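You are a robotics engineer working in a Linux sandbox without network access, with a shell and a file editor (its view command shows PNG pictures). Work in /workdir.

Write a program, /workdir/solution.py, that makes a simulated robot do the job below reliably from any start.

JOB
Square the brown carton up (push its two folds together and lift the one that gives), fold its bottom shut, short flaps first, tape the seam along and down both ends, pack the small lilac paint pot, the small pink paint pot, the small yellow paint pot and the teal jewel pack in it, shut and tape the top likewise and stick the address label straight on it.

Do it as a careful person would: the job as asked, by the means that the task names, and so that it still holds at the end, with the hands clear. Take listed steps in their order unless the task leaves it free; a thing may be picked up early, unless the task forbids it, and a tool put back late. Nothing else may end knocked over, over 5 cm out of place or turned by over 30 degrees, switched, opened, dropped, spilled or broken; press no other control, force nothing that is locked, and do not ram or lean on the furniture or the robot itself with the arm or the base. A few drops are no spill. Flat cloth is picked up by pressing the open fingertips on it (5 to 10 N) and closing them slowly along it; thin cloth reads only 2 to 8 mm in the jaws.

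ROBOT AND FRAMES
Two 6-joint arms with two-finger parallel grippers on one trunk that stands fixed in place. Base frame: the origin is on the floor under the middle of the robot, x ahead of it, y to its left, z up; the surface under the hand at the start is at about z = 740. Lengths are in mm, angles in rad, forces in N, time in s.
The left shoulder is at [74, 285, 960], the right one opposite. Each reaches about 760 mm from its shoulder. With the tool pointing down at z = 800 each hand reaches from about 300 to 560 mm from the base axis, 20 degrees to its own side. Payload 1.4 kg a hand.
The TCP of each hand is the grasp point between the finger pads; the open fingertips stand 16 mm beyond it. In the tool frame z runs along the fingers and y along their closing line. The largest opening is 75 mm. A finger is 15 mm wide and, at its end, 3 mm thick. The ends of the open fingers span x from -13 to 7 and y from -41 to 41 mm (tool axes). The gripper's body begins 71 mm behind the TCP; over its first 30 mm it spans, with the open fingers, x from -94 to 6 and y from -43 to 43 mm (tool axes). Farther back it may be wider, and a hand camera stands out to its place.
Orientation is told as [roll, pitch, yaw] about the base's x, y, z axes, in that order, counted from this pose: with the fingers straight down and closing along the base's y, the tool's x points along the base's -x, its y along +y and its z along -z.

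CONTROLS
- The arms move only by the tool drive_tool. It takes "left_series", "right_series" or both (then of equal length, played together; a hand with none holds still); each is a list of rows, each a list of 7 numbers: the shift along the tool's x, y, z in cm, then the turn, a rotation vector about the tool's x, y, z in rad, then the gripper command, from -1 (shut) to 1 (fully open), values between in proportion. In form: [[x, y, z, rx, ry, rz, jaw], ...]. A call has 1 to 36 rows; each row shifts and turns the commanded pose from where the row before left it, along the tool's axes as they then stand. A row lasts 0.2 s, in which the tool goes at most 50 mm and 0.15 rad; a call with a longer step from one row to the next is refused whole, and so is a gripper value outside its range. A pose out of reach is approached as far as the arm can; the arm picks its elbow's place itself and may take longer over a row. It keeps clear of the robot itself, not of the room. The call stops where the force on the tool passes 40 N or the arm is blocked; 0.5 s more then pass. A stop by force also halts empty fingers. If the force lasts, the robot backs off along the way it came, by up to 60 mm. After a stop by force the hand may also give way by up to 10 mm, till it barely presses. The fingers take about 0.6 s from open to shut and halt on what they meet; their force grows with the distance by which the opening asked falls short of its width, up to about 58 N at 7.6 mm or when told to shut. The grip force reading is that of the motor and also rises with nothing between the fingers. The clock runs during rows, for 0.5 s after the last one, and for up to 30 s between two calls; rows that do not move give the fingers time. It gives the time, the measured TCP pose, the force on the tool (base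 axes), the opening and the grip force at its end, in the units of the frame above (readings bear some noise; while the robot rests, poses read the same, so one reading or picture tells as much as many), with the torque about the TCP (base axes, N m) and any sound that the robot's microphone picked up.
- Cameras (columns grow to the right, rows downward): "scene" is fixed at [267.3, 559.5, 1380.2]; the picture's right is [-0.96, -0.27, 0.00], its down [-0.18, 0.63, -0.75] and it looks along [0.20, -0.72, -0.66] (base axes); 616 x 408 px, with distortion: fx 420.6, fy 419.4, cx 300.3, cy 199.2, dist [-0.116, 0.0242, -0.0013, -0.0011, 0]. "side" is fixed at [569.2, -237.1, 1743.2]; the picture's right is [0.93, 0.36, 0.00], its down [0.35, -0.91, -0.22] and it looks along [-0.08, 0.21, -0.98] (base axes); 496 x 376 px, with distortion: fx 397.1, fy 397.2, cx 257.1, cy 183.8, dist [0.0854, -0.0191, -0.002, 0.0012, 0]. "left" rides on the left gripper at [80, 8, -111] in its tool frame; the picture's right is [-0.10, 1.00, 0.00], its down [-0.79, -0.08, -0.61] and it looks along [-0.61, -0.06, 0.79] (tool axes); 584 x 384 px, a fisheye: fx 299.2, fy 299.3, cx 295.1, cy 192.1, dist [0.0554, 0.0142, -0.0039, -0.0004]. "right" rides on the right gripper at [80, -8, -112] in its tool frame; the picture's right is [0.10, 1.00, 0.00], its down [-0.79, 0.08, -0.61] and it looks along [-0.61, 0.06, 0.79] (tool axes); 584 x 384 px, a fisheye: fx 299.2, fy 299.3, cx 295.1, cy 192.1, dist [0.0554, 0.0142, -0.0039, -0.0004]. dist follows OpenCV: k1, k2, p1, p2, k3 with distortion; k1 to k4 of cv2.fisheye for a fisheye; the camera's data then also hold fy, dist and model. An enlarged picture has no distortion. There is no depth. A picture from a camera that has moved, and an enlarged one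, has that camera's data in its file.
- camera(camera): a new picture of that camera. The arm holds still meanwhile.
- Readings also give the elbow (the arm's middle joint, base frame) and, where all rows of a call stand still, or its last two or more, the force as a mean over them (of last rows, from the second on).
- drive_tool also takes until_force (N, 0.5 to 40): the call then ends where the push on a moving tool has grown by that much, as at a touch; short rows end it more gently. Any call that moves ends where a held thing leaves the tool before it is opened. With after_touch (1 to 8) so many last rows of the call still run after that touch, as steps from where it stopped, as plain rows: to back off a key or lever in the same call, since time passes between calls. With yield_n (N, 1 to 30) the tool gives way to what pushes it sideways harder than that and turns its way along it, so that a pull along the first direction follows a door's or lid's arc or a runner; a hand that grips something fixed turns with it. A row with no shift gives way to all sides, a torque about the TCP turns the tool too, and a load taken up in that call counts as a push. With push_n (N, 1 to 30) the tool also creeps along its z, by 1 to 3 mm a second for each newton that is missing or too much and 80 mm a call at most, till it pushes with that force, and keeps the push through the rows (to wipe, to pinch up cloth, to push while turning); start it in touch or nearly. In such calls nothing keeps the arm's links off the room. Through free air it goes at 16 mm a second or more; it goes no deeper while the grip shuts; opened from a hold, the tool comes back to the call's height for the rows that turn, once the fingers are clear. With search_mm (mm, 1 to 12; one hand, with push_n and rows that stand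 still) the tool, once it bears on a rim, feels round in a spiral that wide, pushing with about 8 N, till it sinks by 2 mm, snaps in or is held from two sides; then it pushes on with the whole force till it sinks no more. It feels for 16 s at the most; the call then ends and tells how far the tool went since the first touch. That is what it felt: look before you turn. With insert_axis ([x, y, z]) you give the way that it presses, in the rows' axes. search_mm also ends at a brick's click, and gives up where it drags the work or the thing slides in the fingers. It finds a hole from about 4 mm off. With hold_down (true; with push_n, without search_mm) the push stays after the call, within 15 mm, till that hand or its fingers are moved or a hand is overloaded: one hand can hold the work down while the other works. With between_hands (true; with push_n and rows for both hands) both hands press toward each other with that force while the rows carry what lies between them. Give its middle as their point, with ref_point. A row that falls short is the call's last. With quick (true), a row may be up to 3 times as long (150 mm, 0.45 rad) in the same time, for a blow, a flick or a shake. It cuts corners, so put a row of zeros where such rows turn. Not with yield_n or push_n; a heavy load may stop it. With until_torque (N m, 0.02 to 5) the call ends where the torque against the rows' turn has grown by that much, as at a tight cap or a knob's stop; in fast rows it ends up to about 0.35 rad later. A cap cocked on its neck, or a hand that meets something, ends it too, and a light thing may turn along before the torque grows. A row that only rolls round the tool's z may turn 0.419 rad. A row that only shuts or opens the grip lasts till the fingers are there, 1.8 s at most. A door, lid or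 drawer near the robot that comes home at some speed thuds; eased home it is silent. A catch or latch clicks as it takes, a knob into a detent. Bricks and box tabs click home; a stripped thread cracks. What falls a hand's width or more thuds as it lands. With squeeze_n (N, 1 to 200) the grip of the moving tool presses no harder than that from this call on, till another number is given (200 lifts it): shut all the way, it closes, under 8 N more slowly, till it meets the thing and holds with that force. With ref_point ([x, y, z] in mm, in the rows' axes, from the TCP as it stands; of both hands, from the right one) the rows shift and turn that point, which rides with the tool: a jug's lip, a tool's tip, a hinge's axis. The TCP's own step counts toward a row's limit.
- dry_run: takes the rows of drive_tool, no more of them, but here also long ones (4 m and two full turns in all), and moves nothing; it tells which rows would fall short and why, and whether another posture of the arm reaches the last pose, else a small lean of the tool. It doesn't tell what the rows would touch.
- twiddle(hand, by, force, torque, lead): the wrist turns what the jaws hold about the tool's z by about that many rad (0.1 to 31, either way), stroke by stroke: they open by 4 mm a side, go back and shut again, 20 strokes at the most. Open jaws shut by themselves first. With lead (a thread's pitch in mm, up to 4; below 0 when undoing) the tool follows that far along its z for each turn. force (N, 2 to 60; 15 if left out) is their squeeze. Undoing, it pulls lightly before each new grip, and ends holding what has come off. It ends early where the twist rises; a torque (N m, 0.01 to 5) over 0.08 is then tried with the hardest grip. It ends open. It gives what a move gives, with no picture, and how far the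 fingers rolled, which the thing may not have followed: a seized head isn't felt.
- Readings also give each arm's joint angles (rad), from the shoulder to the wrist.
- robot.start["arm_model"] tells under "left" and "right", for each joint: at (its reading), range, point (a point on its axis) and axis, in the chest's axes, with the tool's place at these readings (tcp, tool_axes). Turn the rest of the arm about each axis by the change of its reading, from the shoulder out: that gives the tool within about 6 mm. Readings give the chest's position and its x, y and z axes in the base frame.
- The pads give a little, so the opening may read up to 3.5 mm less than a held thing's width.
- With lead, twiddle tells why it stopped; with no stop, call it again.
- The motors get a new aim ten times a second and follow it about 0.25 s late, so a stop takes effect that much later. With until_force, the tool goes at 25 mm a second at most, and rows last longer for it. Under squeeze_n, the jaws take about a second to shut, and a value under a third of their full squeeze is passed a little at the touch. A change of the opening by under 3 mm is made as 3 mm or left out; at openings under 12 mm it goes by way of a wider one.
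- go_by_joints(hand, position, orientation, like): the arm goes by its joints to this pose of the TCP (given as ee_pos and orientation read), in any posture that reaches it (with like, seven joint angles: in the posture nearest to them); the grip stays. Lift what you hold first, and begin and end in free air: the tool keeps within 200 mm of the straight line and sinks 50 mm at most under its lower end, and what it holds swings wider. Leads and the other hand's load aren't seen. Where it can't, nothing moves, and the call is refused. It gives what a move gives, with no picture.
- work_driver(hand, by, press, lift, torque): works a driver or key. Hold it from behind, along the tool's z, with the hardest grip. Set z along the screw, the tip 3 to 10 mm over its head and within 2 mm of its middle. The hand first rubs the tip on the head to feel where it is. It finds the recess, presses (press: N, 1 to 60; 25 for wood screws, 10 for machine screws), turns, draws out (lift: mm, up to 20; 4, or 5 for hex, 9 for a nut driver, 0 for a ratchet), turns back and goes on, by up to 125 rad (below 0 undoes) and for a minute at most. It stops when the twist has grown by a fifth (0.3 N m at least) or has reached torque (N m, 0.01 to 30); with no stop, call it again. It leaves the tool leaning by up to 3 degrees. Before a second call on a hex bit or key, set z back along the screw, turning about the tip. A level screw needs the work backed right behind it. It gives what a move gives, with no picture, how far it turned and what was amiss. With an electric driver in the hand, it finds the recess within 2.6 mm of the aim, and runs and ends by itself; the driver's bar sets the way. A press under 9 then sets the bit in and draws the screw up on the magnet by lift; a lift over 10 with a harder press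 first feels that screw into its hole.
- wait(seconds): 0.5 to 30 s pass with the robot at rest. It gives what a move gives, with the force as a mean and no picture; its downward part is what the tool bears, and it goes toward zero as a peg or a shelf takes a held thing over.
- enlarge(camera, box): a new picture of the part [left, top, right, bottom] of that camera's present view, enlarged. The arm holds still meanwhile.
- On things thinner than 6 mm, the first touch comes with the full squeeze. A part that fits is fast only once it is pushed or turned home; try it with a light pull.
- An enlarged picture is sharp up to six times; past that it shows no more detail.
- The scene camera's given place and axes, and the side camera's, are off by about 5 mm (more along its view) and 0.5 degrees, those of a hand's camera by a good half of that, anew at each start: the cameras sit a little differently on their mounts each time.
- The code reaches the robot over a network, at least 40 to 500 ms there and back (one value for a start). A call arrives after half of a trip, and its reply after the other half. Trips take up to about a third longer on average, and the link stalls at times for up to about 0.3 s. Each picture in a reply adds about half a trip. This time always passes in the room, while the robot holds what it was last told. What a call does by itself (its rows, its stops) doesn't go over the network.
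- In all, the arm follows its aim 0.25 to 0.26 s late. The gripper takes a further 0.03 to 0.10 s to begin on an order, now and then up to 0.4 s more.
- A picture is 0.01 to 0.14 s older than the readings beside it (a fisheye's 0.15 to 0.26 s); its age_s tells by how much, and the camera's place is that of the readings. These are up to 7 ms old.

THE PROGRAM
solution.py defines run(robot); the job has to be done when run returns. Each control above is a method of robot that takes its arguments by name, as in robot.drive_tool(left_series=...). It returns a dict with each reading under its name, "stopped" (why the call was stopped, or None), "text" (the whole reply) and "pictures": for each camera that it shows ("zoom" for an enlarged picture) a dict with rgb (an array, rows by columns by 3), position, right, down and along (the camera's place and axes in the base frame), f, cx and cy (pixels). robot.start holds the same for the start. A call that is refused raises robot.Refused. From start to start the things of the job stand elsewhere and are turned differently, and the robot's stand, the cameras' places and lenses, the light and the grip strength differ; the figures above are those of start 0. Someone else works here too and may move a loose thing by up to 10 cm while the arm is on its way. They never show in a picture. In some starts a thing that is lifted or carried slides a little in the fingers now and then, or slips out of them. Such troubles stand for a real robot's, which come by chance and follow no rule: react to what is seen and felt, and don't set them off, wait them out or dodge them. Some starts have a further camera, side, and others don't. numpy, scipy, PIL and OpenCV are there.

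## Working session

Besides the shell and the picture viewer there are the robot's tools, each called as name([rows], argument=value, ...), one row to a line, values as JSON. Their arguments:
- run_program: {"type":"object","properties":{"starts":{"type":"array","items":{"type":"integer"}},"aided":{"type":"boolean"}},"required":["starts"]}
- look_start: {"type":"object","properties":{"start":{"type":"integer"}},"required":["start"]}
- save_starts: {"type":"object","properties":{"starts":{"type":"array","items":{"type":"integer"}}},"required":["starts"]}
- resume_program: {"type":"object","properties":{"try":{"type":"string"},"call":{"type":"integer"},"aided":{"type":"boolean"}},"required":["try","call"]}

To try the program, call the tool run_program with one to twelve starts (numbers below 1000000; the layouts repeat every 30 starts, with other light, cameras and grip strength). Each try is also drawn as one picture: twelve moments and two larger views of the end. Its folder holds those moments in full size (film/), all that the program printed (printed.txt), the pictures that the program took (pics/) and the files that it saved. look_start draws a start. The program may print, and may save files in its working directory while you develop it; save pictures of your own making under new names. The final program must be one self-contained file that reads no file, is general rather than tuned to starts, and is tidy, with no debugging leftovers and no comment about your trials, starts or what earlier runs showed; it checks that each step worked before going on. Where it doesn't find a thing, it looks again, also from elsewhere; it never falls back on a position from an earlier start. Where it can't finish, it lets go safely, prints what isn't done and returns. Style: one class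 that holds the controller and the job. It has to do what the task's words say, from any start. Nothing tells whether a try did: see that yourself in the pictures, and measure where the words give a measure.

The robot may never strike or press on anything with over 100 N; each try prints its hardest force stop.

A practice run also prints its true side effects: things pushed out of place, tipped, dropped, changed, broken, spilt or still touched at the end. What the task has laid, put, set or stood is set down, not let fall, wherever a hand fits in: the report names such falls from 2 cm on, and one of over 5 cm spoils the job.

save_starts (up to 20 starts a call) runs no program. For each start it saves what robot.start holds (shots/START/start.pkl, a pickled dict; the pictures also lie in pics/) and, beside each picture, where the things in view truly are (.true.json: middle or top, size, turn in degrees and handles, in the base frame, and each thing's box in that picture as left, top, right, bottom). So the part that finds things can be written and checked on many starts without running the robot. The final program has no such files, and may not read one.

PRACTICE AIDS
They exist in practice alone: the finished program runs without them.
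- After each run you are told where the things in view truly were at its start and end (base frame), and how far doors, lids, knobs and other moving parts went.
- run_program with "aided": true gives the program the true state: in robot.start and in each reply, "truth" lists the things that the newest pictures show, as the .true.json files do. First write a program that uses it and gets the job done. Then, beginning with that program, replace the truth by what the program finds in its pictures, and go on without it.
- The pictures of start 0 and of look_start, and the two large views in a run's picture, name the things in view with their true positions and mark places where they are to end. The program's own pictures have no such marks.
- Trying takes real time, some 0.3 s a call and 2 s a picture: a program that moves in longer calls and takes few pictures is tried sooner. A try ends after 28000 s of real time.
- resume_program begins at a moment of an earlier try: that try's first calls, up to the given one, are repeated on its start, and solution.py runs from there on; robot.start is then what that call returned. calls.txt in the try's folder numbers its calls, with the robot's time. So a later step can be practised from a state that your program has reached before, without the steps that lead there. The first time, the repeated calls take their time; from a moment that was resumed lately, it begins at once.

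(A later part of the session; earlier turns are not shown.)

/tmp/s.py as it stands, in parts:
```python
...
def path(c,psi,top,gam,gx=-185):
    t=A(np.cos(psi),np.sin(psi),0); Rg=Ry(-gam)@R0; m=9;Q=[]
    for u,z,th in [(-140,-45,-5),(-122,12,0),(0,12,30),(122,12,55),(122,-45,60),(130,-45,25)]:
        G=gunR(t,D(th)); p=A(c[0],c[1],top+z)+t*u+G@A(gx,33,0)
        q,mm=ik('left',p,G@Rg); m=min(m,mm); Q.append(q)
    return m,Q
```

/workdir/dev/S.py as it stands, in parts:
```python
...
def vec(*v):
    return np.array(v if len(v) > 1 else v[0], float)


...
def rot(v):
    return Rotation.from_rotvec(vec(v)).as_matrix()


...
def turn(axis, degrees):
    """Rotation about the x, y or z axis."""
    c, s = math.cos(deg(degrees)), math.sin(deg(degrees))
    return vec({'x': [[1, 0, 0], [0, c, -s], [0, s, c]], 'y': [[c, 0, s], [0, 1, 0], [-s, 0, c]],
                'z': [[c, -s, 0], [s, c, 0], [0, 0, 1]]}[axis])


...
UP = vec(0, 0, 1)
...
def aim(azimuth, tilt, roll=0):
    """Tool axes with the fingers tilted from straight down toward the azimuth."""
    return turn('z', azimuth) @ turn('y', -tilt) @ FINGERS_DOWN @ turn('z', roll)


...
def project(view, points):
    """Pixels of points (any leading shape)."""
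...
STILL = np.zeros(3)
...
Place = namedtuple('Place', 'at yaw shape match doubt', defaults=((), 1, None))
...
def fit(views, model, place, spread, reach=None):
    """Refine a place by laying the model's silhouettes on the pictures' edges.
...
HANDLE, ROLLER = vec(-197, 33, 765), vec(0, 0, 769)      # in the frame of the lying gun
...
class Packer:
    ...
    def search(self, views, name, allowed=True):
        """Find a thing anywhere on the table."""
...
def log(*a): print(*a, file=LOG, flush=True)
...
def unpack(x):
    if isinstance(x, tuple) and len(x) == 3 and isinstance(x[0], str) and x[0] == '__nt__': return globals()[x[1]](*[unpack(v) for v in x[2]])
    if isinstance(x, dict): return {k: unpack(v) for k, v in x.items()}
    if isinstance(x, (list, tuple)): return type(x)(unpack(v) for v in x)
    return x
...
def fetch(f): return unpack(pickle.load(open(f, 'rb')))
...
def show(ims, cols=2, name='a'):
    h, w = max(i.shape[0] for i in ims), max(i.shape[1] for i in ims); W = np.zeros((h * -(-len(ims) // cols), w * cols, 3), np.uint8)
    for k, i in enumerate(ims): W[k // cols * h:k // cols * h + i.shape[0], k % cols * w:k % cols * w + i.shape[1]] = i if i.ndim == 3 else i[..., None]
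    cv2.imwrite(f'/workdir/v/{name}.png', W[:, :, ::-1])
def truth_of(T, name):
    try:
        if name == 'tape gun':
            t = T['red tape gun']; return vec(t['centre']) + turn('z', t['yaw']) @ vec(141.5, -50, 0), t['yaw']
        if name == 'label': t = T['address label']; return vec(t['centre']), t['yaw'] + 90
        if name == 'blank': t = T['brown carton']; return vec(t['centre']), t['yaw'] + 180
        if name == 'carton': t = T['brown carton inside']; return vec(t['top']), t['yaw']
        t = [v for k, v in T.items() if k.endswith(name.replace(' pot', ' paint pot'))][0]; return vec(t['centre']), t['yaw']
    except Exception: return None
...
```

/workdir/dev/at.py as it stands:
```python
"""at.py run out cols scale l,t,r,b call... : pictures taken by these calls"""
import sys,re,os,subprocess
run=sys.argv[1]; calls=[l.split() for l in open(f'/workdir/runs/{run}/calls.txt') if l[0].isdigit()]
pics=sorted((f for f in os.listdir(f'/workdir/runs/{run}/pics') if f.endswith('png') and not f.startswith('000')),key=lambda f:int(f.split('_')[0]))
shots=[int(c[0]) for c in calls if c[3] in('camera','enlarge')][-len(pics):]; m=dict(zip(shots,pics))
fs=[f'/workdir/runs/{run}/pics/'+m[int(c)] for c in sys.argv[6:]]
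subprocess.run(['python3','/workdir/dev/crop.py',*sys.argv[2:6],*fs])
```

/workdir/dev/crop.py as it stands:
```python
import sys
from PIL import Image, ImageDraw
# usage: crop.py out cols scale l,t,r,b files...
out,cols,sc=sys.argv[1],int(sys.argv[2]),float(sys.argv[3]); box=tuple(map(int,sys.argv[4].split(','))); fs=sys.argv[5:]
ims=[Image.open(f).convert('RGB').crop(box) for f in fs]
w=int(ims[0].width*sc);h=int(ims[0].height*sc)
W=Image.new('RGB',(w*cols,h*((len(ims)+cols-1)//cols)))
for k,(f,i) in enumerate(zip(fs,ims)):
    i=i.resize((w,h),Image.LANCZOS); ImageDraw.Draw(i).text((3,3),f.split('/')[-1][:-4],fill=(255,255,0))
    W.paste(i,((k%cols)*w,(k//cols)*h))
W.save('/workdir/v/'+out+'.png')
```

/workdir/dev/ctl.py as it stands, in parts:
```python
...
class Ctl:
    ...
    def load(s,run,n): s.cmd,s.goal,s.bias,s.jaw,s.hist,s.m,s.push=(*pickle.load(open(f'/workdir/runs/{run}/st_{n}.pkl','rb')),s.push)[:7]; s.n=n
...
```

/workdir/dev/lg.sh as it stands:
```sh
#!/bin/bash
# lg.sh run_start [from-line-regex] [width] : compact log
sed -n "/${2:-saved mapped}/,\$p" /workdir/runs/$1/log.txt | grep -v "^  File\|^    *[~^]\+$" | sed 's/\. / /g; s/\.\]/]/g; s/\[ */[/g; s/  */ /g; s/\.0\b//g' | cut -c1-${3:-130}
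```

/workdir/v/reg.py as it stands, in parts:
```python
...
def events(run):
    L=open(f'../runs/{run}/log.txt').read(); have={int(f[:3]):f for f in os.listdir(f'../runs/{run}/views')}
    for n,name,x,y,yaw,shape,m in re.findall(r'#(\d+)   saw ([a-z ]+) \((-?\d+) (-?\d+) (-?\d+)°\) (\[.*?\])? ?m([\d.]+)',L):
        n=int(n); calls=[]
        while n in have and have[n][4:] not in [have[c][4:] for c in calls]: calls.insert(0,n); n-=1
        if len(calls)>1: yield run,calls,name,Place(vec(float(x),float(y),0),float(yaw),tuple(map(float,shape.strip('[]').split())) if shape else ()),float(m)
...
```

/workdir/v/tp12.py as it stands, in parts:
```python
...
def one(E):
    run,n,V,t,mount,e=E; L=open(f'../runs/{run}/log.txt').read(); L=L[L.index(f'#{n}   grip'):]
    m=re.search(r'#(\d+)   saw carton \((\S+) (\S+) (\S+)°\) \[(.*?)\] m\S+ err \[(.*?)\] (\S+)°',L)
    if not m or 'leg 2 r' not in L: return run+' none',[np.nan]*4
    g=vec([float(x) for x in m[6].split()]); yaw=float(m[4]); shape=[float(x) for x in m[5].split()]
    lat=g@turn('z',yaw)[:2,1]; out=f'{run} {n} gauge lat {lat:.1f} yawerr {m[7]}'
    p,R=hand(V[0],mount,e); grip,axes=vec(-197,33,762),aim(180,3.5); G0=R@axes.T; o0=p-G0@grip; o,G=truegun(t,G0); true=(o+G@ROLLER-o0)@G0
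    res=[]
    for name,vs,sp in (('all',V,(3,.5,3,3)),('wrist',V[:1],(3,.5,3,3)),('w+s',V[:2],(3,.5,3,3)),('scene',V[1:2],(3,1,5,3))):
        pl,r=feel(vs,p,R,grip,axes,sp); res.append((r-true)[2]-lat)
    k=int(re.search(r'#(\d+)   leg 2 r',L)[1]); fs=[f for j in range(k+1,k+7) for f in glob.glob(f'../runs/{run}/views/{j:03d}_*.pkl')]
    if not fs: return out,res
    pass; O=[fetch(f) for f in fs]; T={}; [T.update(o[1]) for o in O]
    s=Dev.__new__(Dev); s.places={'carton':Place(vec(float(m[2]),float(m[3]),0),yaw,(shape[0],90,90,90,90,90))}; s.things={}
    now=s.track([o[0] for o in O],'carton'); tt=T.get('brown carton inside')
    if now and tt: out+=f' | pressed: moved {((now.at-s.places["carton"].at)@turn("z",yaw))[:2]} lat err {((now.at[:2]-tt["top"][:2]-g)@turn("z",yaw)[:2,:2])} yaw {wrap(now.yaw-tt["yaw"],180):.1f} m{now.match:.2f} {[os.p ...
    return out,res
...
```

View /workdir/v/a.png

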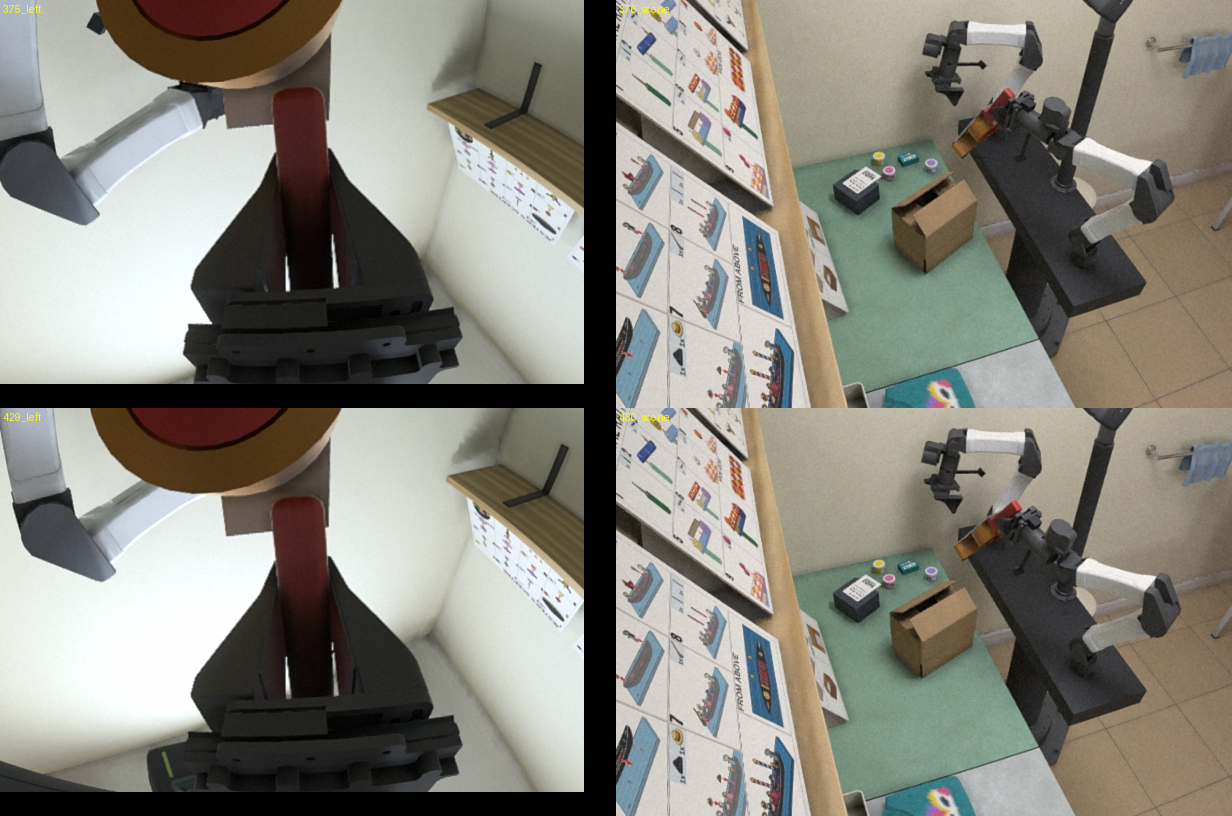

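```bash
cd /workdir; sed -n '/^def fit(/,/^def /p' src/b_see.py src/a_math.py | head -70; cat > dev/fg.py <<'E'
import sys; sys.path.insert(0,'../dev')
from S import *
import glob
def one(a):
    run,n=a; d=f'../runs/{run}'
    st=sorted(glob.glob(d+'/st_*.pkl'))[0]; D=unpack(pickle.load(open(st,'rb')))
    (vl,_),(vs,T)=fetch(f'{d}/views/{n-1:03d}_left.pkl'),fetch(f'{d}/views/{n:03d}_scene.pkl')
    o,A=D['mount']['left']; e=D['error']['left']; R=vl.R@(A@rot(e[15:18])).T; p=vl.at-R@(o+e[12:15])
    grip,axes=HANDLE-3*UP,aim(180,6)
    views=[v._replace(at=grip+axes@R.T@(v.at-p),R=axes@R.T@v.R) for v in (vl,vs)]
    t=T['red tape gun']; c,h=[grip+axes@R.T@(vec(x)-p) for x in (t['centre'],t['handles'][0])]
    tp=-math.degrees(math.atan2((c-h)[2],(c-h)[0]))
    fs=[fit(views,held_gun,Place(STILL,0,(pitch,0)),(4,.5,3,3),8) for pitch in range(-16,65,8)]
    b=max(fs,key=lambda pl:pl.match-.001*abs(pl.shape[0])); b2=fit(views,held_gun,b,(3,.5,3,3),6); b3=fit(views[1:],held_gun,b2,(1,.7,3,3),8)
    return f'{run} {n} true {tp:.1f} est {b.shape[0]:.1f} {b2.shape[0]:.1f} {b3.shape[0]:.1f} rise {b3.shape[1]:.0f} m {b2.match:.2f} {b3.match:.2f} | '+' '.join(f'{f.shape[0]:.0f}:{f.match*100:.0f}' for f in fs)
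if __name__=='__main__':
    jobs=[(f.split('/')[2],int(n)) for f in sorted(glob.glob('../runs/100_*/log.txt')) for n in re.findall(r'#(\d+)   grip',open(f).read())]
    import multiprocessing as mp
    with mp.Pool(2) as P:
        for r in P.map(one,jobs): print(r)
E
grep -n 'def place(' -A12 src/d_calib.py; cd v; python3 ../dev/fg.py
```

```text
def fit(views, model, place, spread, reach=None):
    """Refine a place by laying the model's silhouettes on the pictures' edges.

    model(*shape) gives (colour, faces) pairs in the thing's frame; spread is how far x and y, the yaw and each
    number of the shape may be off.
    """
    spread, moved = vec(spread[0], *spread), 0
    for share in (1, 1, .7, .5, .35, .25, 0, 0):
        own, _, offsets, _, match = edge_terms(views, model, place, max(3, (reach or 1.5 * spread[0]) * share))
        doubt = np.linalg.inv(own.T @ own + np.diag(spread ** -2))
        step = doubt @ (own.T @ offsets - moved / spread ** 2)
        place, moved = nudged(place, step), moved + step
    return place._replace(match=match, doubt=np.sqrt(np.diag(doubt)))


def ring(radius, x=0, y=0, count=12):
12:    def place(self, shot, error=None):
13-        """A shot's view with the camera where it truly is."""
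14-        view, joints = shot
15-        error = self.error[view.name] if error is None else error
16-        if joints is None:
17-            return view._replace(at=view.at + error[:3], R=rot(error[3:6]) @ view.R)
18-        p, R = self.true_pose(view.name, joints, error)
19-        offset, axes = self.mount[view.name]
20-        return view._replace(at=p + R @ (offset + error[12:15]), R=R @ rot(error[15:]) @ axes)
21-
22-    def look(self, name):
23-        return self.place(self.tinted(self.snap(name)))
24-
100_start20 310 true 0.6 est 7.5 5.4 6.6 rise 8 m 0.50 0.35 | -19:44 -1:41 0:42 3:49 7:51 21:32 32:33 40:34 45:28 55:27 65:22
100_start20 1019 true 0.2 est 2.3 2.9 3.6 rise 5 m 0.50 0.60 | -17:37 -1:37 -0:43 2:50 6:46 19:30 30:28 36:33 49:32 55:19 63:17
100_start22 305 true 0.3 est -0.3 -0.2 -0.9 rise -3 m 0.52 0.83 | -15:42 -0:63 1:58 2:61 9:45 18:34 32:30 40:31 45:33 53:34 63:30
100_start22 754 true 0.5 est -0.1 -0.1 -0.5 rise -2 m 0.62 0.81 | -15:48 -1:63 -0:63 1:63 8:42 18:32 31:25 38:30 49:27 57:17 67:27
100_start23 351 true 0.5 est 1.1 1.3 0.6 rise 4 m 0.42 0.47 | -12:32 -1:42 1:42 4:41 10:37 18:31 31:24 38:27 46:31 55:18 66:20
100_start23 902 true 4.0 est 7.0 5.0 4.2 rise 2 m 0.37 0.61 | -18:35 -2:37 4:40 5:40 7:45 20:32 34:23 42:25 47:30 54:34 62:32
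100_start25 377 true 0.2 est 5.0 2.1 0.9 rise 2 m 0.56 0.88 | -19:43 -0:55 0:57 1:56 5:59 24:33 32:23 38:28 47:22 60:22 68:25
100_start25 831 true -0.1 est 3.6 2.5 2.3 rise 2 m 0.56 0.77 | -19:37 -0:55 2:60 2:57 4:62 23:25 31:18 38:28 48:17 56:18 70:26
100_start27 417 true 0.4 est -1.4 -1.3 -2.5 rise -8 m 0.59 0.88 | -13:46 -1:62 1:57 5:61 8:55 18:44 30:20 43:26 48:32 55:27 62:22
100_start27 876 true 1.3 est 4.5 4.3 2.8 rise 3 m 0.55 0.76 | -12:33 -1:52 1:55 4:57 8:54 17:28 30:20 41:23 49:22 58:25 65:28
100_start28 357 true 27.4 est -2.5 -4.4 -3.8 rise -9 m 0.62 0.15 | -16:54 -8:57 -3:63 8:47 21:55 24:55 33:44 39:59 46:55 55:45 64:49
100_start28 384 true 25.8 est 18.5 20.7 19.3 rise -3 m 0.59 0.56 | -16:49 -10:59 -2:52 9:51 19:62 25:56 33:51 37:48 45:45 54:49 63:48
100_start28 411 true 25.3 est -1.9 -2.9 -2.4 rise -7 m 0.65 0.22 | -17:48 -8:60 -2:64 8:51 19:59 26:62 32:62 36:65 47:51 53:53 66:50
100_start28 534 true 0.1 est 1.8 1.5 -0.0 rise 6 m 0.62 0.70 | -15:39 0:52 1:59 2:63 7:52 18:36 32:23 43:23 48:32 52:29 65:19
100_start28 594 true -0.8 est 0.3 0.4 -0.8 rise 5 m 0.57 0.78 | -16:45 -0:53 0:58 1:57 7:45 15:41 30:25 43:24 48:29 52:29 63:20
100_start28 1132 true 0.3 est 1.9 1.9 1.1 rise 5 m 0.50 0.55 | -16:37 -2:45 0:49 2:52 8:44 16:35 30:17 42:29 47:31 52:29 60:27
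100_start39 337 true 0.9 est 1.7 1.1 0.9 rise -2 m 0.55 0.80 | -19:43 1:57 1:59 2:63 8:50 19:29 34:28 41:32 46:37 55:33 65:27
100_start39 830 true 0.9 est 0.3 0.6 0.9 rise -2 m 0.49 0.72 | -16:40 0:52 1:50 2:48 9:40 18:31 31:25 39:24 46:32 57:23 64:24
100_start42 397 true -0.4 est -0.3 -0.2 -0.4 rise -5 m 0.53 0.84 | -12:26 -0:57 0:52 0:52 6:43 20:29 32:18 40:26 49:28 57:29 63:26
100_start44 308 true 4.7 est 7.8 6.6 4.6 rise -6 m 0.51 0.76 | -12:31 1:38 3:49 5:47 8:51 16:38 28:25 42:30 47:30 55:31 61:28
100_start44 813 true 0.8 est -0.4 -1.0 -0.1 rise -7 m 0.50 0.85 | -12:30 -1:44 -0:50 1:47 8:41 21:22 29:17 41:25 46:26 57:21 62:22
100_start48 308 true 1.2 est 0.8 1.1 -0.1 rise 1 m 0.42 0.78 | -15:34 1:54 1:44 6:46 9:43 16:30 31:20 39:28 48:22 57:26 61:29
100_start48 823 true 0.6 est 6.5 8.1 7.6 rise 5 m 0.43 0.39 | -13:26 -2:29 1:35 6:43 11:38 18:30 32:24 40:29 48:21 55:20 63:23
100_start48 850 true 0.7 est 7.3 4.6 0.6 rise 4 m 0.41 0.55 | -17:33 -1:40 1:38 7:43 12:37 19:31 29:24 39:31 49:25 58:23 68:19
```

```bash
cd /workdir; python3 - <<'E'
import re
s=open('dev/fg.py').read()
a=s.index("    fs=[fit("); b=s.index("if __name__")
s=s[:a]+'''    t0=time.process_time(); fs=[]
    for pitch in (-7,-3,0,3,7,12,18,24,30,36,42,50):
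        f=fit(views,held_gun,Place(STILL,0,(pitch,0)),(4,.5,2,4),8); g=fit(views[1:],held_gun,f,(1,.7,3,3),8); fs.append((f,g))
    f,g=max(fs,key=lambda x:x[0].match+x[1].match)
    return f'{run[4:]} {n} true {tp:.1f} est {g.shape[0]:.1f} rise {g.shape[1]:.0f} m {f.match:.2f} {g.match:.2f} {time.process_time()-t0:.0f}s| '+' '.join(f'{g.shape[0]:.0f}:{f.match*100:.0f}+{g.match*100:.0f}' for f,g in fs)*(abs(tp-g.shape[0])>1.5)
'''+s[b:]
open('dev/fg.py','w').write(s)
E
cd v; python3 ../dev/fg.py
```

```text
multiprocessing.pool.RemoteTraceback: 
"""
Traceback (most recent call last):
  File "/workdir/v/../dev/fg.py", line 17, in one
    return f'{run[4:]} {n} true {tp:.1f} est {g.shape[0]:.1f} rise {g.shape[1]:.0f} m {f.match:.2f} {g.match:.2f} {time.process_time()-t0:.0f}s| '+' '.join(f'{g.shape[0]:.0f}:{f.match*100:.0f}+{g.match*100:.0f}' for f,g in fs)*(abs(tp-g.shape[0])>1.5)
                                                                                                                                                   ~~~~~~~~~~~~~~~~~~~~~~~~~~~~~~~~~~~~~~~~~~~~~~~~~~~~~~~~~~~~~~~~~~~~~~~~~~~~~~~^^~~~~~~~~~~~~~~~~~~~~~~~
TypeError: can't multiply sequence by non-int of type 'numpy.bool'
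"""

The above exception was the direct cause of the following exception:

Traceback (most recent call last):
  File "/workdir/v/../dev/fg.py", line 22, in <module>
    for r in P.map(one,jobs): print(r)
             ~~~~~^^^^^^^^^^
TypeError: can't multiply sequence by non-int of type 'numpy.bool'
```

```bash
cd /workdir; sed -i 's/\*(abs(tp-g.shape\[0\])>1.5)/*int(abs(tp-g.shape[0])>1.5)/' dev/fg.py; cd v; python3 ../dev/fg.py
```

```text
start20 310 true 0.6 est 7.4 rise 9 m 0.60 0.40 1s| -1:41+32 0:38+35 2:45+37 3:48+37 6:50+40 7:60+40 16:40+4 23:35+4 30:35+0 35:42+0 42:35+0 48:34+0
start20 1019 true 0.2 est 0.7 rise 2 m 0.48 0.56 1s| 
start22 305 true 0.3 est 1.0 rise 1 m 0.57 0.89 1s| 
start22 754 true 0.5 est -0.5 rise -2 m 0.63 0.84 1s| 
start23 351 true 0.5 est 0.1 rise 3 m 0.43 0.81 1s| 
start23 902 true 4.0 est 4.2 rise 2 m 0.51 0.66 1s| 
start25 377 true 0.2 est 2.1 rise 3 m 0.63 0.86 1s| -1:58+88 -1:57+88 0:57+88 1:58+88 2:63+86 4:66+83 11:33+39 24:32+31 27:24+29 36:25+23 41:32+18 49:21+21
start25 831 true -0.1 est 1.6 rise 2 m 0.61 0.77 1s| -0:55+79 1:56+79 2:61+77 2:58+77 2:57+77 3:62+75 17:25+28 22:27+20 30:17+21 35:25+16 41:28+20 51:18+17
start27 417 true 0.4 est -2.7 rise -7 m 0.61 0.88 1s| -4:63+79 -3:61+88 -2:57+84 -0:57+86 2:60+81 4:53+74 10:52+73 19:41+33 30:23+22 35:26+8 43:27+9 49:34+17
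start27 876 true 1.3 est 3.5 rise 4 m 0.60 0.74 1s| -4:51+60 -1:50+79 0:53+80 2:52+77 4:60+74 5:56+76 9:41+53 18:29+26 30:18+16 32:19+14 43:29+2 52:23+7
start28 357 true 27.4 est 20.8 rise -1 m 0.64 0.58 1s| -7:59+13 -3:53+15 -0:57+19 3:51+23 8:50+27 15:46+45 21:64+58 22:55+58 28:60+58 36:54+48 41:53+44 50:58+48
start28 384 true 25.8 est 24.5 rise -10 m 0.76 0.78 1s| 
start28 411 true 25.3 est 25.6 rise -11 m 0.74 0.69 1s| 
start28 534 true 0.1 est 0.3 rise 7 m 0.61 0.71 1s| 
start28 594 true -0.8 est -0.9 rise 5 m 0.59 0.78 1s| 
start28 1132 true 0.3 est 0.9 rise 5 m 0.48 0.57 1s| 
start39 337 true 0.9 est 1.1 rise -1 m 0.60 0.82 1s| 
start39 830 true 0.9 est 0.5 rise -2 m 0.59 0.71 1s| 
start42 397 true -0.4 est -0.0 rise -4 m 0.54 0.82 1s| 
start44 308 true 4.7 est 3.7 rise -10 m 0.53 0.84 1s| 
start44 813 true 0.8 est 0.4 rise -6 m 0.51 0.85 1s| 
start48 308 true 1.2 est -0.1 rise 1 m 0.49 0.76 1s| 
start48 823 true 0.6 est 5.6 rise 1 m 0.41 0.51 1s| -5:25+37 0:32+54 1:36+55 4:41+51 6:41+51 9:35+36 11:31+30 20:26+27 30:25+23 38:21+27 41:33+26 51:22+25
start48 850 true 0.7 est -0.4 rise 1 m 0.39 0.57 1s| 
```

```bash
cd /workdir; cat src/l_label.py; dev/lg.sh 100_start28 'saved shut top' 150 | grep -v "^#[0-9]* T:" | head -40; cat dev/fin.py v/fin.py 2>/dev/null | head -30
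```

```text
    # ------------------------------------------------------------ the label

    @staticmethod
    def peeling(hand, azimuth, tilt):
        """The fingers, one over the other, take the end that stands off the feeder and draw the label up."""
        def tips(x, z, jaw):
            return tip_at(vec(x - 41, 0, 815 + z), aim(azimuth, tilt, -90), jaw=jaw)

        return ([tips(-36, 12, 30)], [tips(-26, 0, 30)], [tips(0, 0, 30)],
                [tips(x, z, 0) for x, z in ((3, 20), (8, 45), (14, 75), (14, 125))])

    def sticking(self, hand, azimuth, tilt):
        """The label's free end touches the top first; a left fingertip presses it down toward the right fingers."""
        def held(x, z, jaw=0):
            return tip_at(vec(x, -32, RIM['top'] + 1.7 + z), aim(azimuth, tilt, -90), jaw=jaw)

        def finger(x, y, z, force=0):
            return tip_at(vec(x, y - 32, RIM['top'] + 3.7 + z), aim(azimuth, tilt), -force * UP)

        def dabs(*spots):
            return [finger(*spot, z, force) for spot in spots for z, force in ((14, 0), (3, 0), (0, 6), (0, 6), (3, 0), (14, 0))]

        if hand == 'left':
            return ([finger(46, 0, 150)], [finger(46, 0, 40)] + dabs((46, 0), (28, 0), (10, 0))[:-2],
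                    dabs((10, 0), (-10, 0), (-28, 0), (-44, 0), *lattice((-44, -14, 16, 46), (23, -23)))[4:] + [finger(46, -23, 60)])
        return ([held(-10, 125)], [held(-10, 72), held(-22, 52), held(-33, 28), held(-40, 6)],
                [held(-40, 12, 14)] * 4 + [held(-75, 16, 14), held(-120, 50, 14)])

    def labelling(self, azimuth=0):
        return {'left': (self.sticking, [(swing, tilt) for swing in (-90, -115, -135, -70) for tilt in (65, 50, 35)]),
                'right': (self.sticking, [(azimuth, 55)])}

    def label_on_feeder(self):
        return fit([self.look(name) for name in self.fixed], KINDS['label'].model, self.places['label'], (1, 1)).match > .4

    def peel(self):
        """Take the label off its feeder, and note the hand's azimuth, counted from the label's length."""
        task = {'right': (self.peeling, [(azimuth, tilt) for azimuth in (0, -12, 12, -24, 24, -36, 36) for tilt in (65, 55, 75, 48)])}
        self.clear_for('label', task)
        for _ in range(3):
            plan, place = self.approach('label', task), self.places['label']
            self.follow(plan, 1, step=8)
            self.settle('right')
            self.follow(plan, 2, step=6)
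            self.settle('right')
            self.grip('right', 0, squeeze_n=200)
            azimuth = wrap(bearing(self.pose('right')[1][:, 2]) - place.yaw)
            self.follow(plan, 3, step=5, hold=4)
            self.cargo['right'] = np.vstack([beads(4, (x, 0, 16), (x, y, z)) for x in (-38, 38) for y, z in ((0, 115), (-80, 75))])
            self.label_azimuth = azimuth
            self.travel(hold=4, right=carried(self.places['carton'], self.sticking('right', azimuth, 55)[0])[0])
            if not self.label_on_feeder():
                return
            self.cargo['right'] = self.label_azimuth = None
        raise Trouble('the label does not come off its feeder')

    def stick_label(self):
        if self.cargo['right'] is None:
            if self.label_azimuth is not None and not self.label_on_feeder():
                raise Trouble('there is no second label to put it right with')
            self.set_up(25, range(-24, 25, 6), [self.labelling()])
            self.peel()
        task = self.labelling(self.label_azimuth)
        plan = self.approach('carton', {'right': task['right']})
        self.settle('right')
        self.follow(plan, 1, ['right'], step=5, hold=1)
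        self.cargo['right'] = None
        plan['left'] = self.styled('left', self.places['carton'], *task['left'], ['carton'])[0]
        self.travel(left=plan['left'][0][0])
        self.follow(plan, 1, ['left'], step=7, hold=1)
        self.follow(plan, 2, ['right'], step=5)
        self.follow(plan, 2, ['left'], step=8)
        carton = self.inspect('carton')
        wanted = Place(carton.at + turn('z', carton.yaw) @ vec(0, -32, RIM['top'] + 2 - 815.5), carton.yaw)
        stuck = fit(self.pictures_of(self.middle('carton')), KINDS['label'].model, wanted, (12, 6))
        if stuck.match < .3 or abs(stuck.yaw - carton.yaw) > 10:
            raise Trouble('the label does not lie straight on the carton')


== saved shut top at call 1192 t 1581.8
#1192 t1582 > stick_label
#1192 t1582 >> choose_station carton (400 19 25°) 0 70
 station (402 10 25°) stay
#1192 t1582 >> peel
#1198 saw label (571 -274 31°) m0.64 err [-11.6 -2.5] 0.9°
#1199 leg 1 r err [1 -1 1] F [-2 -0 4] w30 
#1203 leg 2 r err [1 -3 3] F [-2 -2 3] w30 
#1208 leg 3 r err [-2 -1 -4] F [-0 -0 -3] w0 
#1217 saw carton (402 11 25°) [843 89 84 78 83 79] m0.82
#1220 leg 1 r err [2 -1 8] F [-1 -0 4] w0 
#1224 leg 1 l err [-1 -4 7] F [1 0 9] w0 
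#1226 leg 2 r err [-1 0 -4] F [3 4 -2] w14 
#1232 leg 2 l err [-3 -0 -7] F [-1 -1 -2] w0 
#1233 t1675 >> inspect carton
#1239 saw carton (401 5 23°) [843 90 85 77 85 79] m0.87
== saved stick on at call 1243 t 1682.8
#1243 t1683 > return_gun
#1243 t1683 >> inspect tape gun
#1248 saw tape gun (413 477 69°) m0.90 err [-7.1 2.2] -0.3°
#1248 t1687 >> swing_gun (624 292 10°)
#1248 t1687 >>> grasp_gun
#1253 saw tape gun (411 480 69°) m0.86 err [-9.6 5.1] 0°
#1254 leg 1 l err [-11 -0 -0] F [1 -2 3] w55 
#1258 leg 2 l err [-13 -1 -0] F [-1 -2 7] w55 
#1264 t1708 >>> lay_gun (624 292 10°)
#1274 saw tape gun (628 292 10°) m0.88 err [-7.6 0.3] -0.4°
#1274 t1716 >> inspect tape gun
#1279 saw tape gun (626 291 10°) m0.91 err [-10 0.2] -0.5°
== saved put back at call 1279 t 1718.6
#1279 t1719 > withdraw
wall -1 right 0.92 1285
wall 1 left 0.76 1288
import sys,glob,os; sys.path.insert(0,'../dev')
from S import *
def num(f): return int(re.findall(r'\d+',os.path.basename(f))[0])
def final(run):
    st=sorted(glob.glob(f'../runs/{run}/st_*.pkl'),key=num); d=fetch(st[-1]); c=d['places']['carton']; G=turn('z',c.yaw); n0=num(st[-2])-6
    V=[(num(f),fetch(f)[0]) for f in glob.glob(f'../runs/{run}/views/*.pkl') if num(f)>=n0]; out=[]
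    for nrm,P,A,box in ((UP,c.at+844.7*UP,G,(-125,125,-85,85,0,1.)),)+tuple((s*G[:,0],c.at+792*UP+s*114*G[:,0],np.c_[G[:,1]*s,UP,G[:,0]*s],(-85,85,-65,65,0,1.)) for s in (-1,1)):
        best=(0,np.zeros((9,9,3),np.uint8))
        for n,v in V:
            if not in_view(v,P,project(v,P)): continue
            im=ortho(v,P,A,*box); r=im.astype(int); h,w=r.shape[:2]; r=r[20:h-20,20:w-20]; brown=((r[...,0]>r[...,2]+8)|(r.min(2)>130)).mean()
            sc=min(v.f[0]/norm(P-v.at),1)*(unit(v.at-P)@nrm)*brown**4
            if sc>best[0]: best=sc,im
        out.append(best[1])
    im=np.zeros((170,250+340,3),np.uint8); x=0
    for i,w in zip(out,(250,170,170)): im[:i.shape[0],x:x+i.shape[1]]=i; x+=w
    cv2.putText(im,run,(260,160),0,.5,(255,255,255)); return im
if __name__=='__main__': show([final(r) for r in sys.argv[1:]],2)
```

```bash
cd /workdir/v; python3 fin.py 100_start20 100_start22 100_start23 100_start25 100_start27 100_start28 100_start39 100_start44 100_start48
```

```text
(no output)
```

View /workdir/v/a.png

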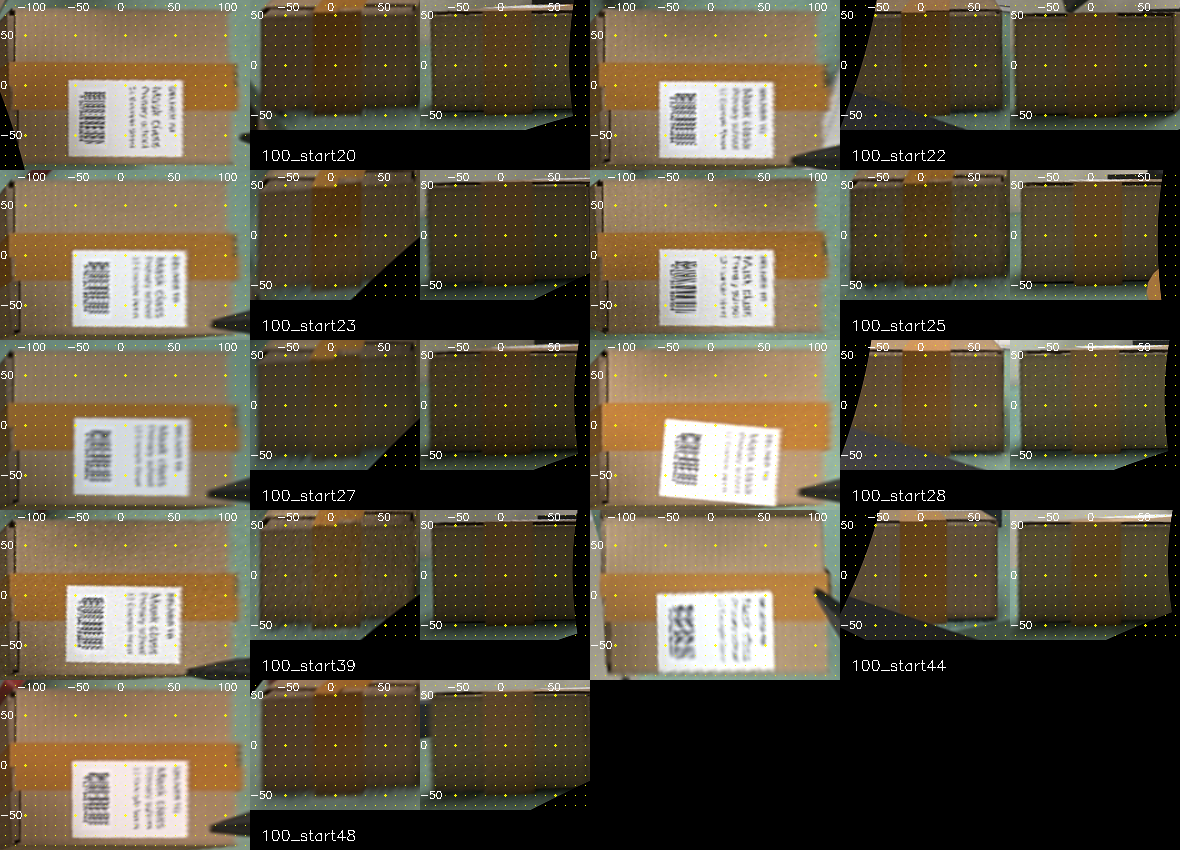

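```bash
cd /workdir; ls runs/100_start28/views | awk -F_ '$1>1192 && $1<1235' | tr '\n' ' '; grep -n 'saw label' runs/100_*/log.txt | sed 's/runs.100_//; s/.log.txt:[0-9]*//; s/  */ /g' | cut -c1-100; cd v; python3 - <<'E'
import sys; sys.path.insert(0,'../dev')
from S import *
import glob
ims=[]
for run in ('100_start28','100_start23','100_start44'):
    L=open(f'../runs/{run}/log.txt').read(); L=L[L.index('> peel'):]
    n=int(re.search(r'#(\d+)   saw carton',L).group(1))
    v=fetch(f'../runs/{run}/views/{n:03d}_right.pkl'); ims.append(v[0].rgb); print(run,v[1].get('address label'))
show(ims,3)
E
```

```text
1195_scene.pkl 1196_side.pkl 1197_left.pkl 1198_right.pkl 1211_scene.pkl 1212_side.pkl 1214_scene.pkl 1215_side.pkl 1216_left.pkl 1217_right.pkl start20:#30 saw label (609 -311 -33°) m0.66 err [-3. -3.] 1.5°
start20:#1084 saw label (608 -313 -35°) m0.79 err [-4.5 -4.7] -0.0°
start22:#30 saw label (570 -350 0°) m0.51 err [-3.9 -0.2] 0.3°
start22:#819 saw label (571 -351 0°) m0.85 err [-3. -0.7] 0.2°
start23:#30 saw label (640 -285 -7°) m0.73 err [-4.4 -4.9] 0.2°
start23:#966 saw label (640 -285 -7°) m0.78 err [-4.5 -5.4] 0.1°
start25:#30 saw label (503 -325 -25°) m0.56 err [-0.5 -1.8] -0.0°
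start25:#898 saw label (502 -326 -25°) m0.72 err [-0.8 -2.8] 0.1°
start27:#30 saw label (540 -269 0°) m0.54 err [2. 0.8] 0.3°
start27:#938 saw label (541 -269 0°) m0.65 err [2.6 1. ] 0.3°
start28:#30 saw label (573 -273 30°) m0.56 err [-10.3 -1.3] -0.1°
start28:#1198 saw label (571 -274 31°) m0.64 err [-11.6 -2.5] 0.9°
start29:#30 saw label (554 -337 -34°) m0.56 err [-0.6 -1.9] 0.5°
start39:#30 saw label (570 -287 -6°) m0.67 err [-2.8 -4.3] -0.7°
start39:#896 saw label (571 -286 -5°) m0.80 err [-2.1 -3.5] -0.3°
start40:#30 saw label (664 -294 2°) m0.69 err [-0.4 -4. ] 0.7°
start42:#30 saw label (663 -19 43°) m0.67 err [-3.8 -5.1] 0.1°
start44:#30 saw label (749 12 45°) m0.76 err [ 0.7 -1.5] -0.2°
start44:#875 saw label (748 13 45°) m0.89 err [0.4 0.2] -0.2°
start48:#30 saw label (492 -455 -7°) m0.61 err [-3.6 -3.3] 0.1°
start48:#916 saw label (492 -455 -7°) m0.92 err [-3.5 -3.3] 0.2°
100_start28 {'name': 'address label', 'centre': [439.0, -6.0, 932.0], 'size': [76.0, 114.0, 0.0], 'yaw': -68.0, 'tilt': 47, 'foot_top_z': [889.0, 975.0]}
100_start23 {'name': 'address label', 'centre': [456.0, 6.0, 938.0], 'size': [76.0, 114.0, 0.0], 'yaw': -67.0, 'tilt': 47, 'foot_top_z': [898.0, 978.0]}
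100_start44 {'name': 'address label', 'centre': [454.0, 9.0, 938.0], 'size': [76.0, 114.0, 0.0], 'yaw': -60.0, 'tilt': 47, 'foot_top_z': [898.0, 978.0]}
```

View /workdir/v/a.png

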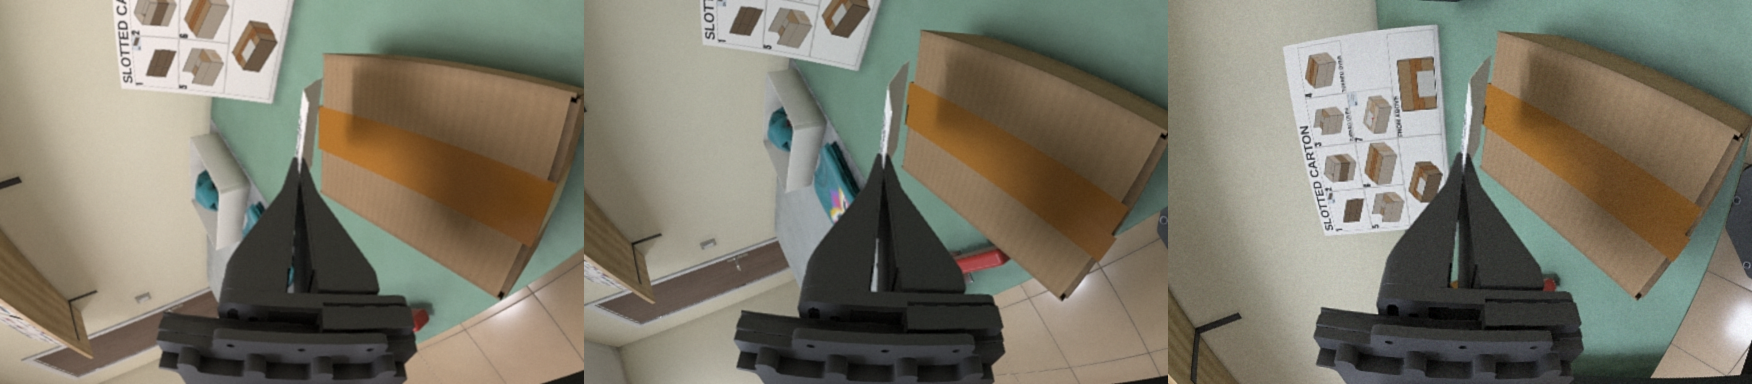

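```bash
cd /workdir; awk '/saved fold_shorts/{n++} n==2' runs/100_start20/log.txt | sed 's/\. / /g; s/\.\]/]/g; s/\[ */[/g; s/  */ /g; s/\.0\b//g; s/ F \[[^]]*\] w0//g' | cut -c1-125 | grep -E 'leg [23]|T:.*[bf]t=|>|TROUBLE|saw|station' | awk '!/T:/ || p!=substr($0,6,40) {print} {if(/T:/)p=substr($0,6,40)}' | sed -n '1,75p'
```

```text
#674 t1025 >> fold_longs 0
#674 t1025 >>> choose_station carton (400 18 28°) 0 70
 station (400 18 28°) 
#674 t1025 >>> bring (400 18 28°)
#680 saw carton (410 16 95°) [843 89 1 89 -0 92] m0.89 err [-1 -3.1] 0.4°
#684 leg 2 l err [5 -1 6] r err [-0 -3 -1] 
#686 leg 3 l err [6 -5 6] r err [-5 7 1] 
#693 saw carton (403 20 33°) [843 88 3 90 -3 91] m0.81 err [-2.7 -5.1] 2.1°
#699 saw carton (400 22 32°) [843 88 0 90 -8 90] m0.84 err [-6.1 -2.6] 0.6°
#703 leg 2 l err [0 -2 0] r err [1 -3 -1] 
#705 leg 3 l err [1 0 -1] r err [0 -2 -1] 
#712 saw carton (398 20 25°) [843 86 -1 91 -11 91] m0.82 err [-5.1 -2.5] -1.4°
#712 t1071 >>> choose_station carton (400 18 28°) 0 100
 station (398 20 25°) stay
#718 saw carton (396 20 28°) [843 89 -1 91 -5 90] m0.83 err [-6.9 -3.2] 1.7°
#723 leg 2 l err [-20 3 -37] r err [-2 1 -0] 
#726 leg 3 l err [4 19 -9] r err [4 -16 -10] 
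#727 T: bb=90 fb=90 lb=89 ft=90 lt=92 rt=90 ([422, -45, 748], -177) 90
#729 T: fb=90 lb=89 ft=50 lt=91 rt=85 ([414, -31, 748], 180) 90
#733 t1101 >>> inspect carton
#739 saw carton (408 -32 -0°) [843 88 50 85 2 89] m0.84 err [-5.7 -1.3] -0.5°
#739 T: bb=90 fb=90 ft=50 lt=91 rt=85 ([414, -31, 748], 180) 90
#739 t1110 >>> choose_station carton (400 18 28°) 0 70
 station (400 18 28°) 
#739 t1110 >>> bring (400 18 28°)
#745 saw carton (408 -34 0°) [843 88 49 84 1 88] m0.76 err [-6.2 -2.6] 0.3°
#745 T: bb=90 fb=90 lb=89 ft=50 lt=91 rt=85 ([414, -31, 748], 180) 90
#749 leg 2 l err [2 1 0] r err [4 -1 4] 
#751 leg 3 l err [-12 -4 -4] r err [5 5 4] 
#758 saw carton (402 20 30°) [843 87 48 86 -10 89] m0.75 err [-3.9 -2.6] -0.9°
#758 t1135 >>> choose_station carton (400 18 28°) 0 100
 station (402 20 30°) stay
#764 saw carton (399 21 32°) [843 88 50 85 1 88] m0.77 err [-6.9 -2.5] 0.6°
#764 T: bb=90 fb=90 ft=50 lt=91 rt=85 ([406, 23, 748], -149) 90
#769 leg 2 l err [-21 4 -38] r err [3 -3 -2] 
#771 leg 3 l err [4 17 -9] r err [33 -16 -3] 
#772 T: bb=90 fb=90 lb=89 ft=83 lt=91 rt=89 None 90
#774 T: bb=90 fb=90 lb=89 ft=50 lt=91 rt=85 None 90
#778 t1164 >>> inspect carton
#784 saw carton (414 -39 8°) [843 88 26 89 2 89] m0.78 err [-6.1 -1.2] -0.2°
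#784 T: bb=90 fb=90 ft=50 lt=91 rt=85 ([420, -38, 748], -172) 90
#784 t1172 >>> choose_station carton (400 18 28°) 0 70
 station (400 18 28°) 
#784 t1172 >>> bring (400 18 28°)
#790 saw carton (415 -40 9°) [843 88 32 88 1 89] m0.72 err [-5.1 -1.7] 0.9°
#790 T: bb=90 fb=90 lb=89 ft=50 lt=91 rt=85 ([420, -38, 748], -172) 90
#794 leg 2 l err [1 -1 2] r err [-1 -3 -2] 
#796 leg 3 l err [-12 -3 -4] r err [0 3 -1] 
#803 saw carton (397 20 32°) [843 87 26 88 -10 89] m0.67 err [-4.9 -0.8] -1.1°
#803 t1196 >>> choose_station carton (400 18 28°) 0 100
 station (397 20 32°) stay
#809 saw carton (396 19 31°) [843 86 26 88 -9 89] m0.69 err [-5.9 -1.6] -2.1°
#809 T: bb=90 fb=90 ft=50 lt=91 rt=85 ([402, 21, 748], -147) 90
#814 leg 2 l err [-22 4 -38] r err [5 -10 -26] 
#816 leg 3 l err [8 15 9] r err [16 -19 -10] 
#817 T: bb=90 fb=90 lb=89 bt=10 ft=90 lt=91 rt=93 None 90
#819 T: fb=90 lb=89 ft=52 lt=91 rt=85 ([413, -10, 748], -177) 90
#823 t1225 >>> inspect carton
#829 saw carton (408 -11 2°) [843 88 51 87 2 88] m0.89 err [-5.5 -1 ] -1°
#829 T: bb=90 fb=90 lb=89 ft=52 lt=91 rt=85 ([413, -10, 748], -177) 90
!! TROUBLE shut and tape the top Trouble('the long flaps do not fold') [('close', 2197), ('fold_longs', 1894)]
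#829 t1234 > withdraw
#832 t1245 > close top
#832 t1245 >> fold_longs 0
#832 t1245 >>> choose_station carton (400 18 28°) 0 70
 station (400 18 28°) 
#832 t1245 >>> bring (400 18 28°)
#838 saw carton (408 -12 3°) [843 88 51 88 -7 88] m0.80 err [-5.2 -2.1] -0.4°
#842 leg 2 l err [-2 1 -2] r err [3 -2 4] 
#844 leg 3 l err [-15 -6 -5] r err [5 5 4] 
#851 saw carton (404 21 29°) [843 88 50 88 -12 86] m0.78 err [-2.8 -1.8] -1.5°
#851 t1264 >>> choose_station carton (400 18 28°) 0 100
 station (404 21 29°) stay
#857 saw carton (401 21 32°) [843 89 51 87 1 86] m0.79 err [-6.1 -1.9] 0.5°
#857 T: bb=90 fb=90 ft=52 lt=91 rt=85 ([407, 23, 748], -149) 90
```

```bash
cd /workdir; grep -E '^#(8[5-9][0-9]|9[0-9][0-9]) ' runs/100_start20/log.txt | sed 's/\. / /g; s/\.\]/]/g; s/\[ */[/g; s/  */ /g; s/\.0\b//g; s/ F \[[^]]*\] w0//g' | cut -c1-125 | awk '/draw|leg 2 l err .*-[0-9][0-9]\]|saw|bt=/' | head -20; cd v; python3 - <<'E'
import sys; sys.path.insert(0,'../dev')
from S import *
run='100_start20'
ims=[fetch(f'../runs/{run}/views/{n}.pkl')[0].rgb for n in ('763_left','717_left')]
for n in ('763_left','717_left'):
    v,T=fetch(f'../runs/{run}/views/{n}.pkl'); 
    im=v.rgb.copy(); t=T.get('brown carton back top flap'); print(n,t)
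    if t:
        c=vec(t['centre']); 
        G=turn('z',T['brown carton inside']['yaw']) if 'brown carton inside' in T else None
        for x in range(-110,111,20):
            u=project(v,c+G@vec(x,0,37.5)); cv2.circle(im,tuple(int(a) for a in u),2,(255,255,0),-1)
    ims.append(im)
show(ims[2:],2)
E
cd ..; python3 dev/at.py 100_start20 b 3 2 150,100,450,300 721 724 770 2>&1 | tail -1
```

```text
#851 saw carton (404 21 29°) [843 88 50 88 -12 86] m0.78 err [-2.8 -1.8] -1.5°
#857 saw carton (401 21 32°) [843 89 51 87 1 86] m0.79 err [-6.1 -1.9] 0.5°
#862 leg 2 l err [-23 3 -41] r err [2 -3 -3] 
#878 saw carton (429 -32 9°) [843 88 13 90 2 90] m0.77 err [-6.4 -1 ] 0.2°
#884 saw carton (430 -33 10°) [843 88 14 88 1 90] m0.75 err [-5 -2.2] 1°
#897 saw carton (398 15 33°) [843 87 12 88 -7 90] m0.69 err [-4 -0.5] -1.6°
#903 saw carton (396 15 34°) [843 87 12 87 -9 90] m0.71 err [-5.6 -1.4] -1°
#916 saw carton (400 18 27°) [843 86 12 87 -9 90] m0.70 err [-4.4 -1.3] -1.1°
#922 saw carton (398 18 26°) [843 85 11 88 -5 90] m0.72 err [-6.1 -0.8] -2.4°
#927 leg 2 l err [-19 4 -38] r err [-5 -6 -36] 
#942 saw carton (424 -11 -5°) [843 88 53 90 1 88] m0.89 err [-6.2 -1.7] 0.1°
#948 saw carton (424 -11 -5°) [843 88 52 89 1 87] m0.83 err [-6.3 -1.5] 0.2°
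#961 saw carton (401 23 32°) [843 88 51 89 2 86] m0.83 err [-3.2 -1.4] -1.5°
#967 saw carton (398 22 35°) [843 89 52 88 1 85] m0.83 err [-6.1 -2 ] 0.6°
#975 T: bb=90 fb=90 lb=89 bt=90 ft=77 lt=93 rt=96 ([405, 24, 748], -146) 90
#977 T: bb=90 fb=90 bt=50 ft=53 lt=92 rt=88 ([405, 24, 748], -146) 90
#983 saw carton (399 22 34°) [843 88 51 89 50 86] m0.94
#983 T: fb=90 lb=89 bt=50 ft=53 lt=92 rt=88 None 90
#989 saw carton (399 21 34°) [843 89 52 87 49 86] m0.88
#989 T: bb=90 fb=90 lb=89 bt=50 ft=53 lt=92 rt=88 None 90
763_left {'name': 'brown carton back top flap', 'centre': [363.0, 86.0, 881.0], 'handles': [[363.0, 85.0, 911.0]], 'moves': 'turns', 'axis': [0.86, 0.51, 0.0], 'pivot': [363.0, 87.0, 843.0], 'now': 1.4, 'shut_open': [90.0, 0.0]}
717_left {'name': 'brown carton back top flap', 'centre': [366.0, 89.0, 881.0], 'handles': [[366.0, 89.0, 911.0]], 'moves': 'turns', 'axis': [0.9, 0.43, 0.0], 'pivot': [366.0, 90.0, 843.0], 'now': 1.4, 'shut_open': [90.0, 0.0]}
KeyError: 721
```

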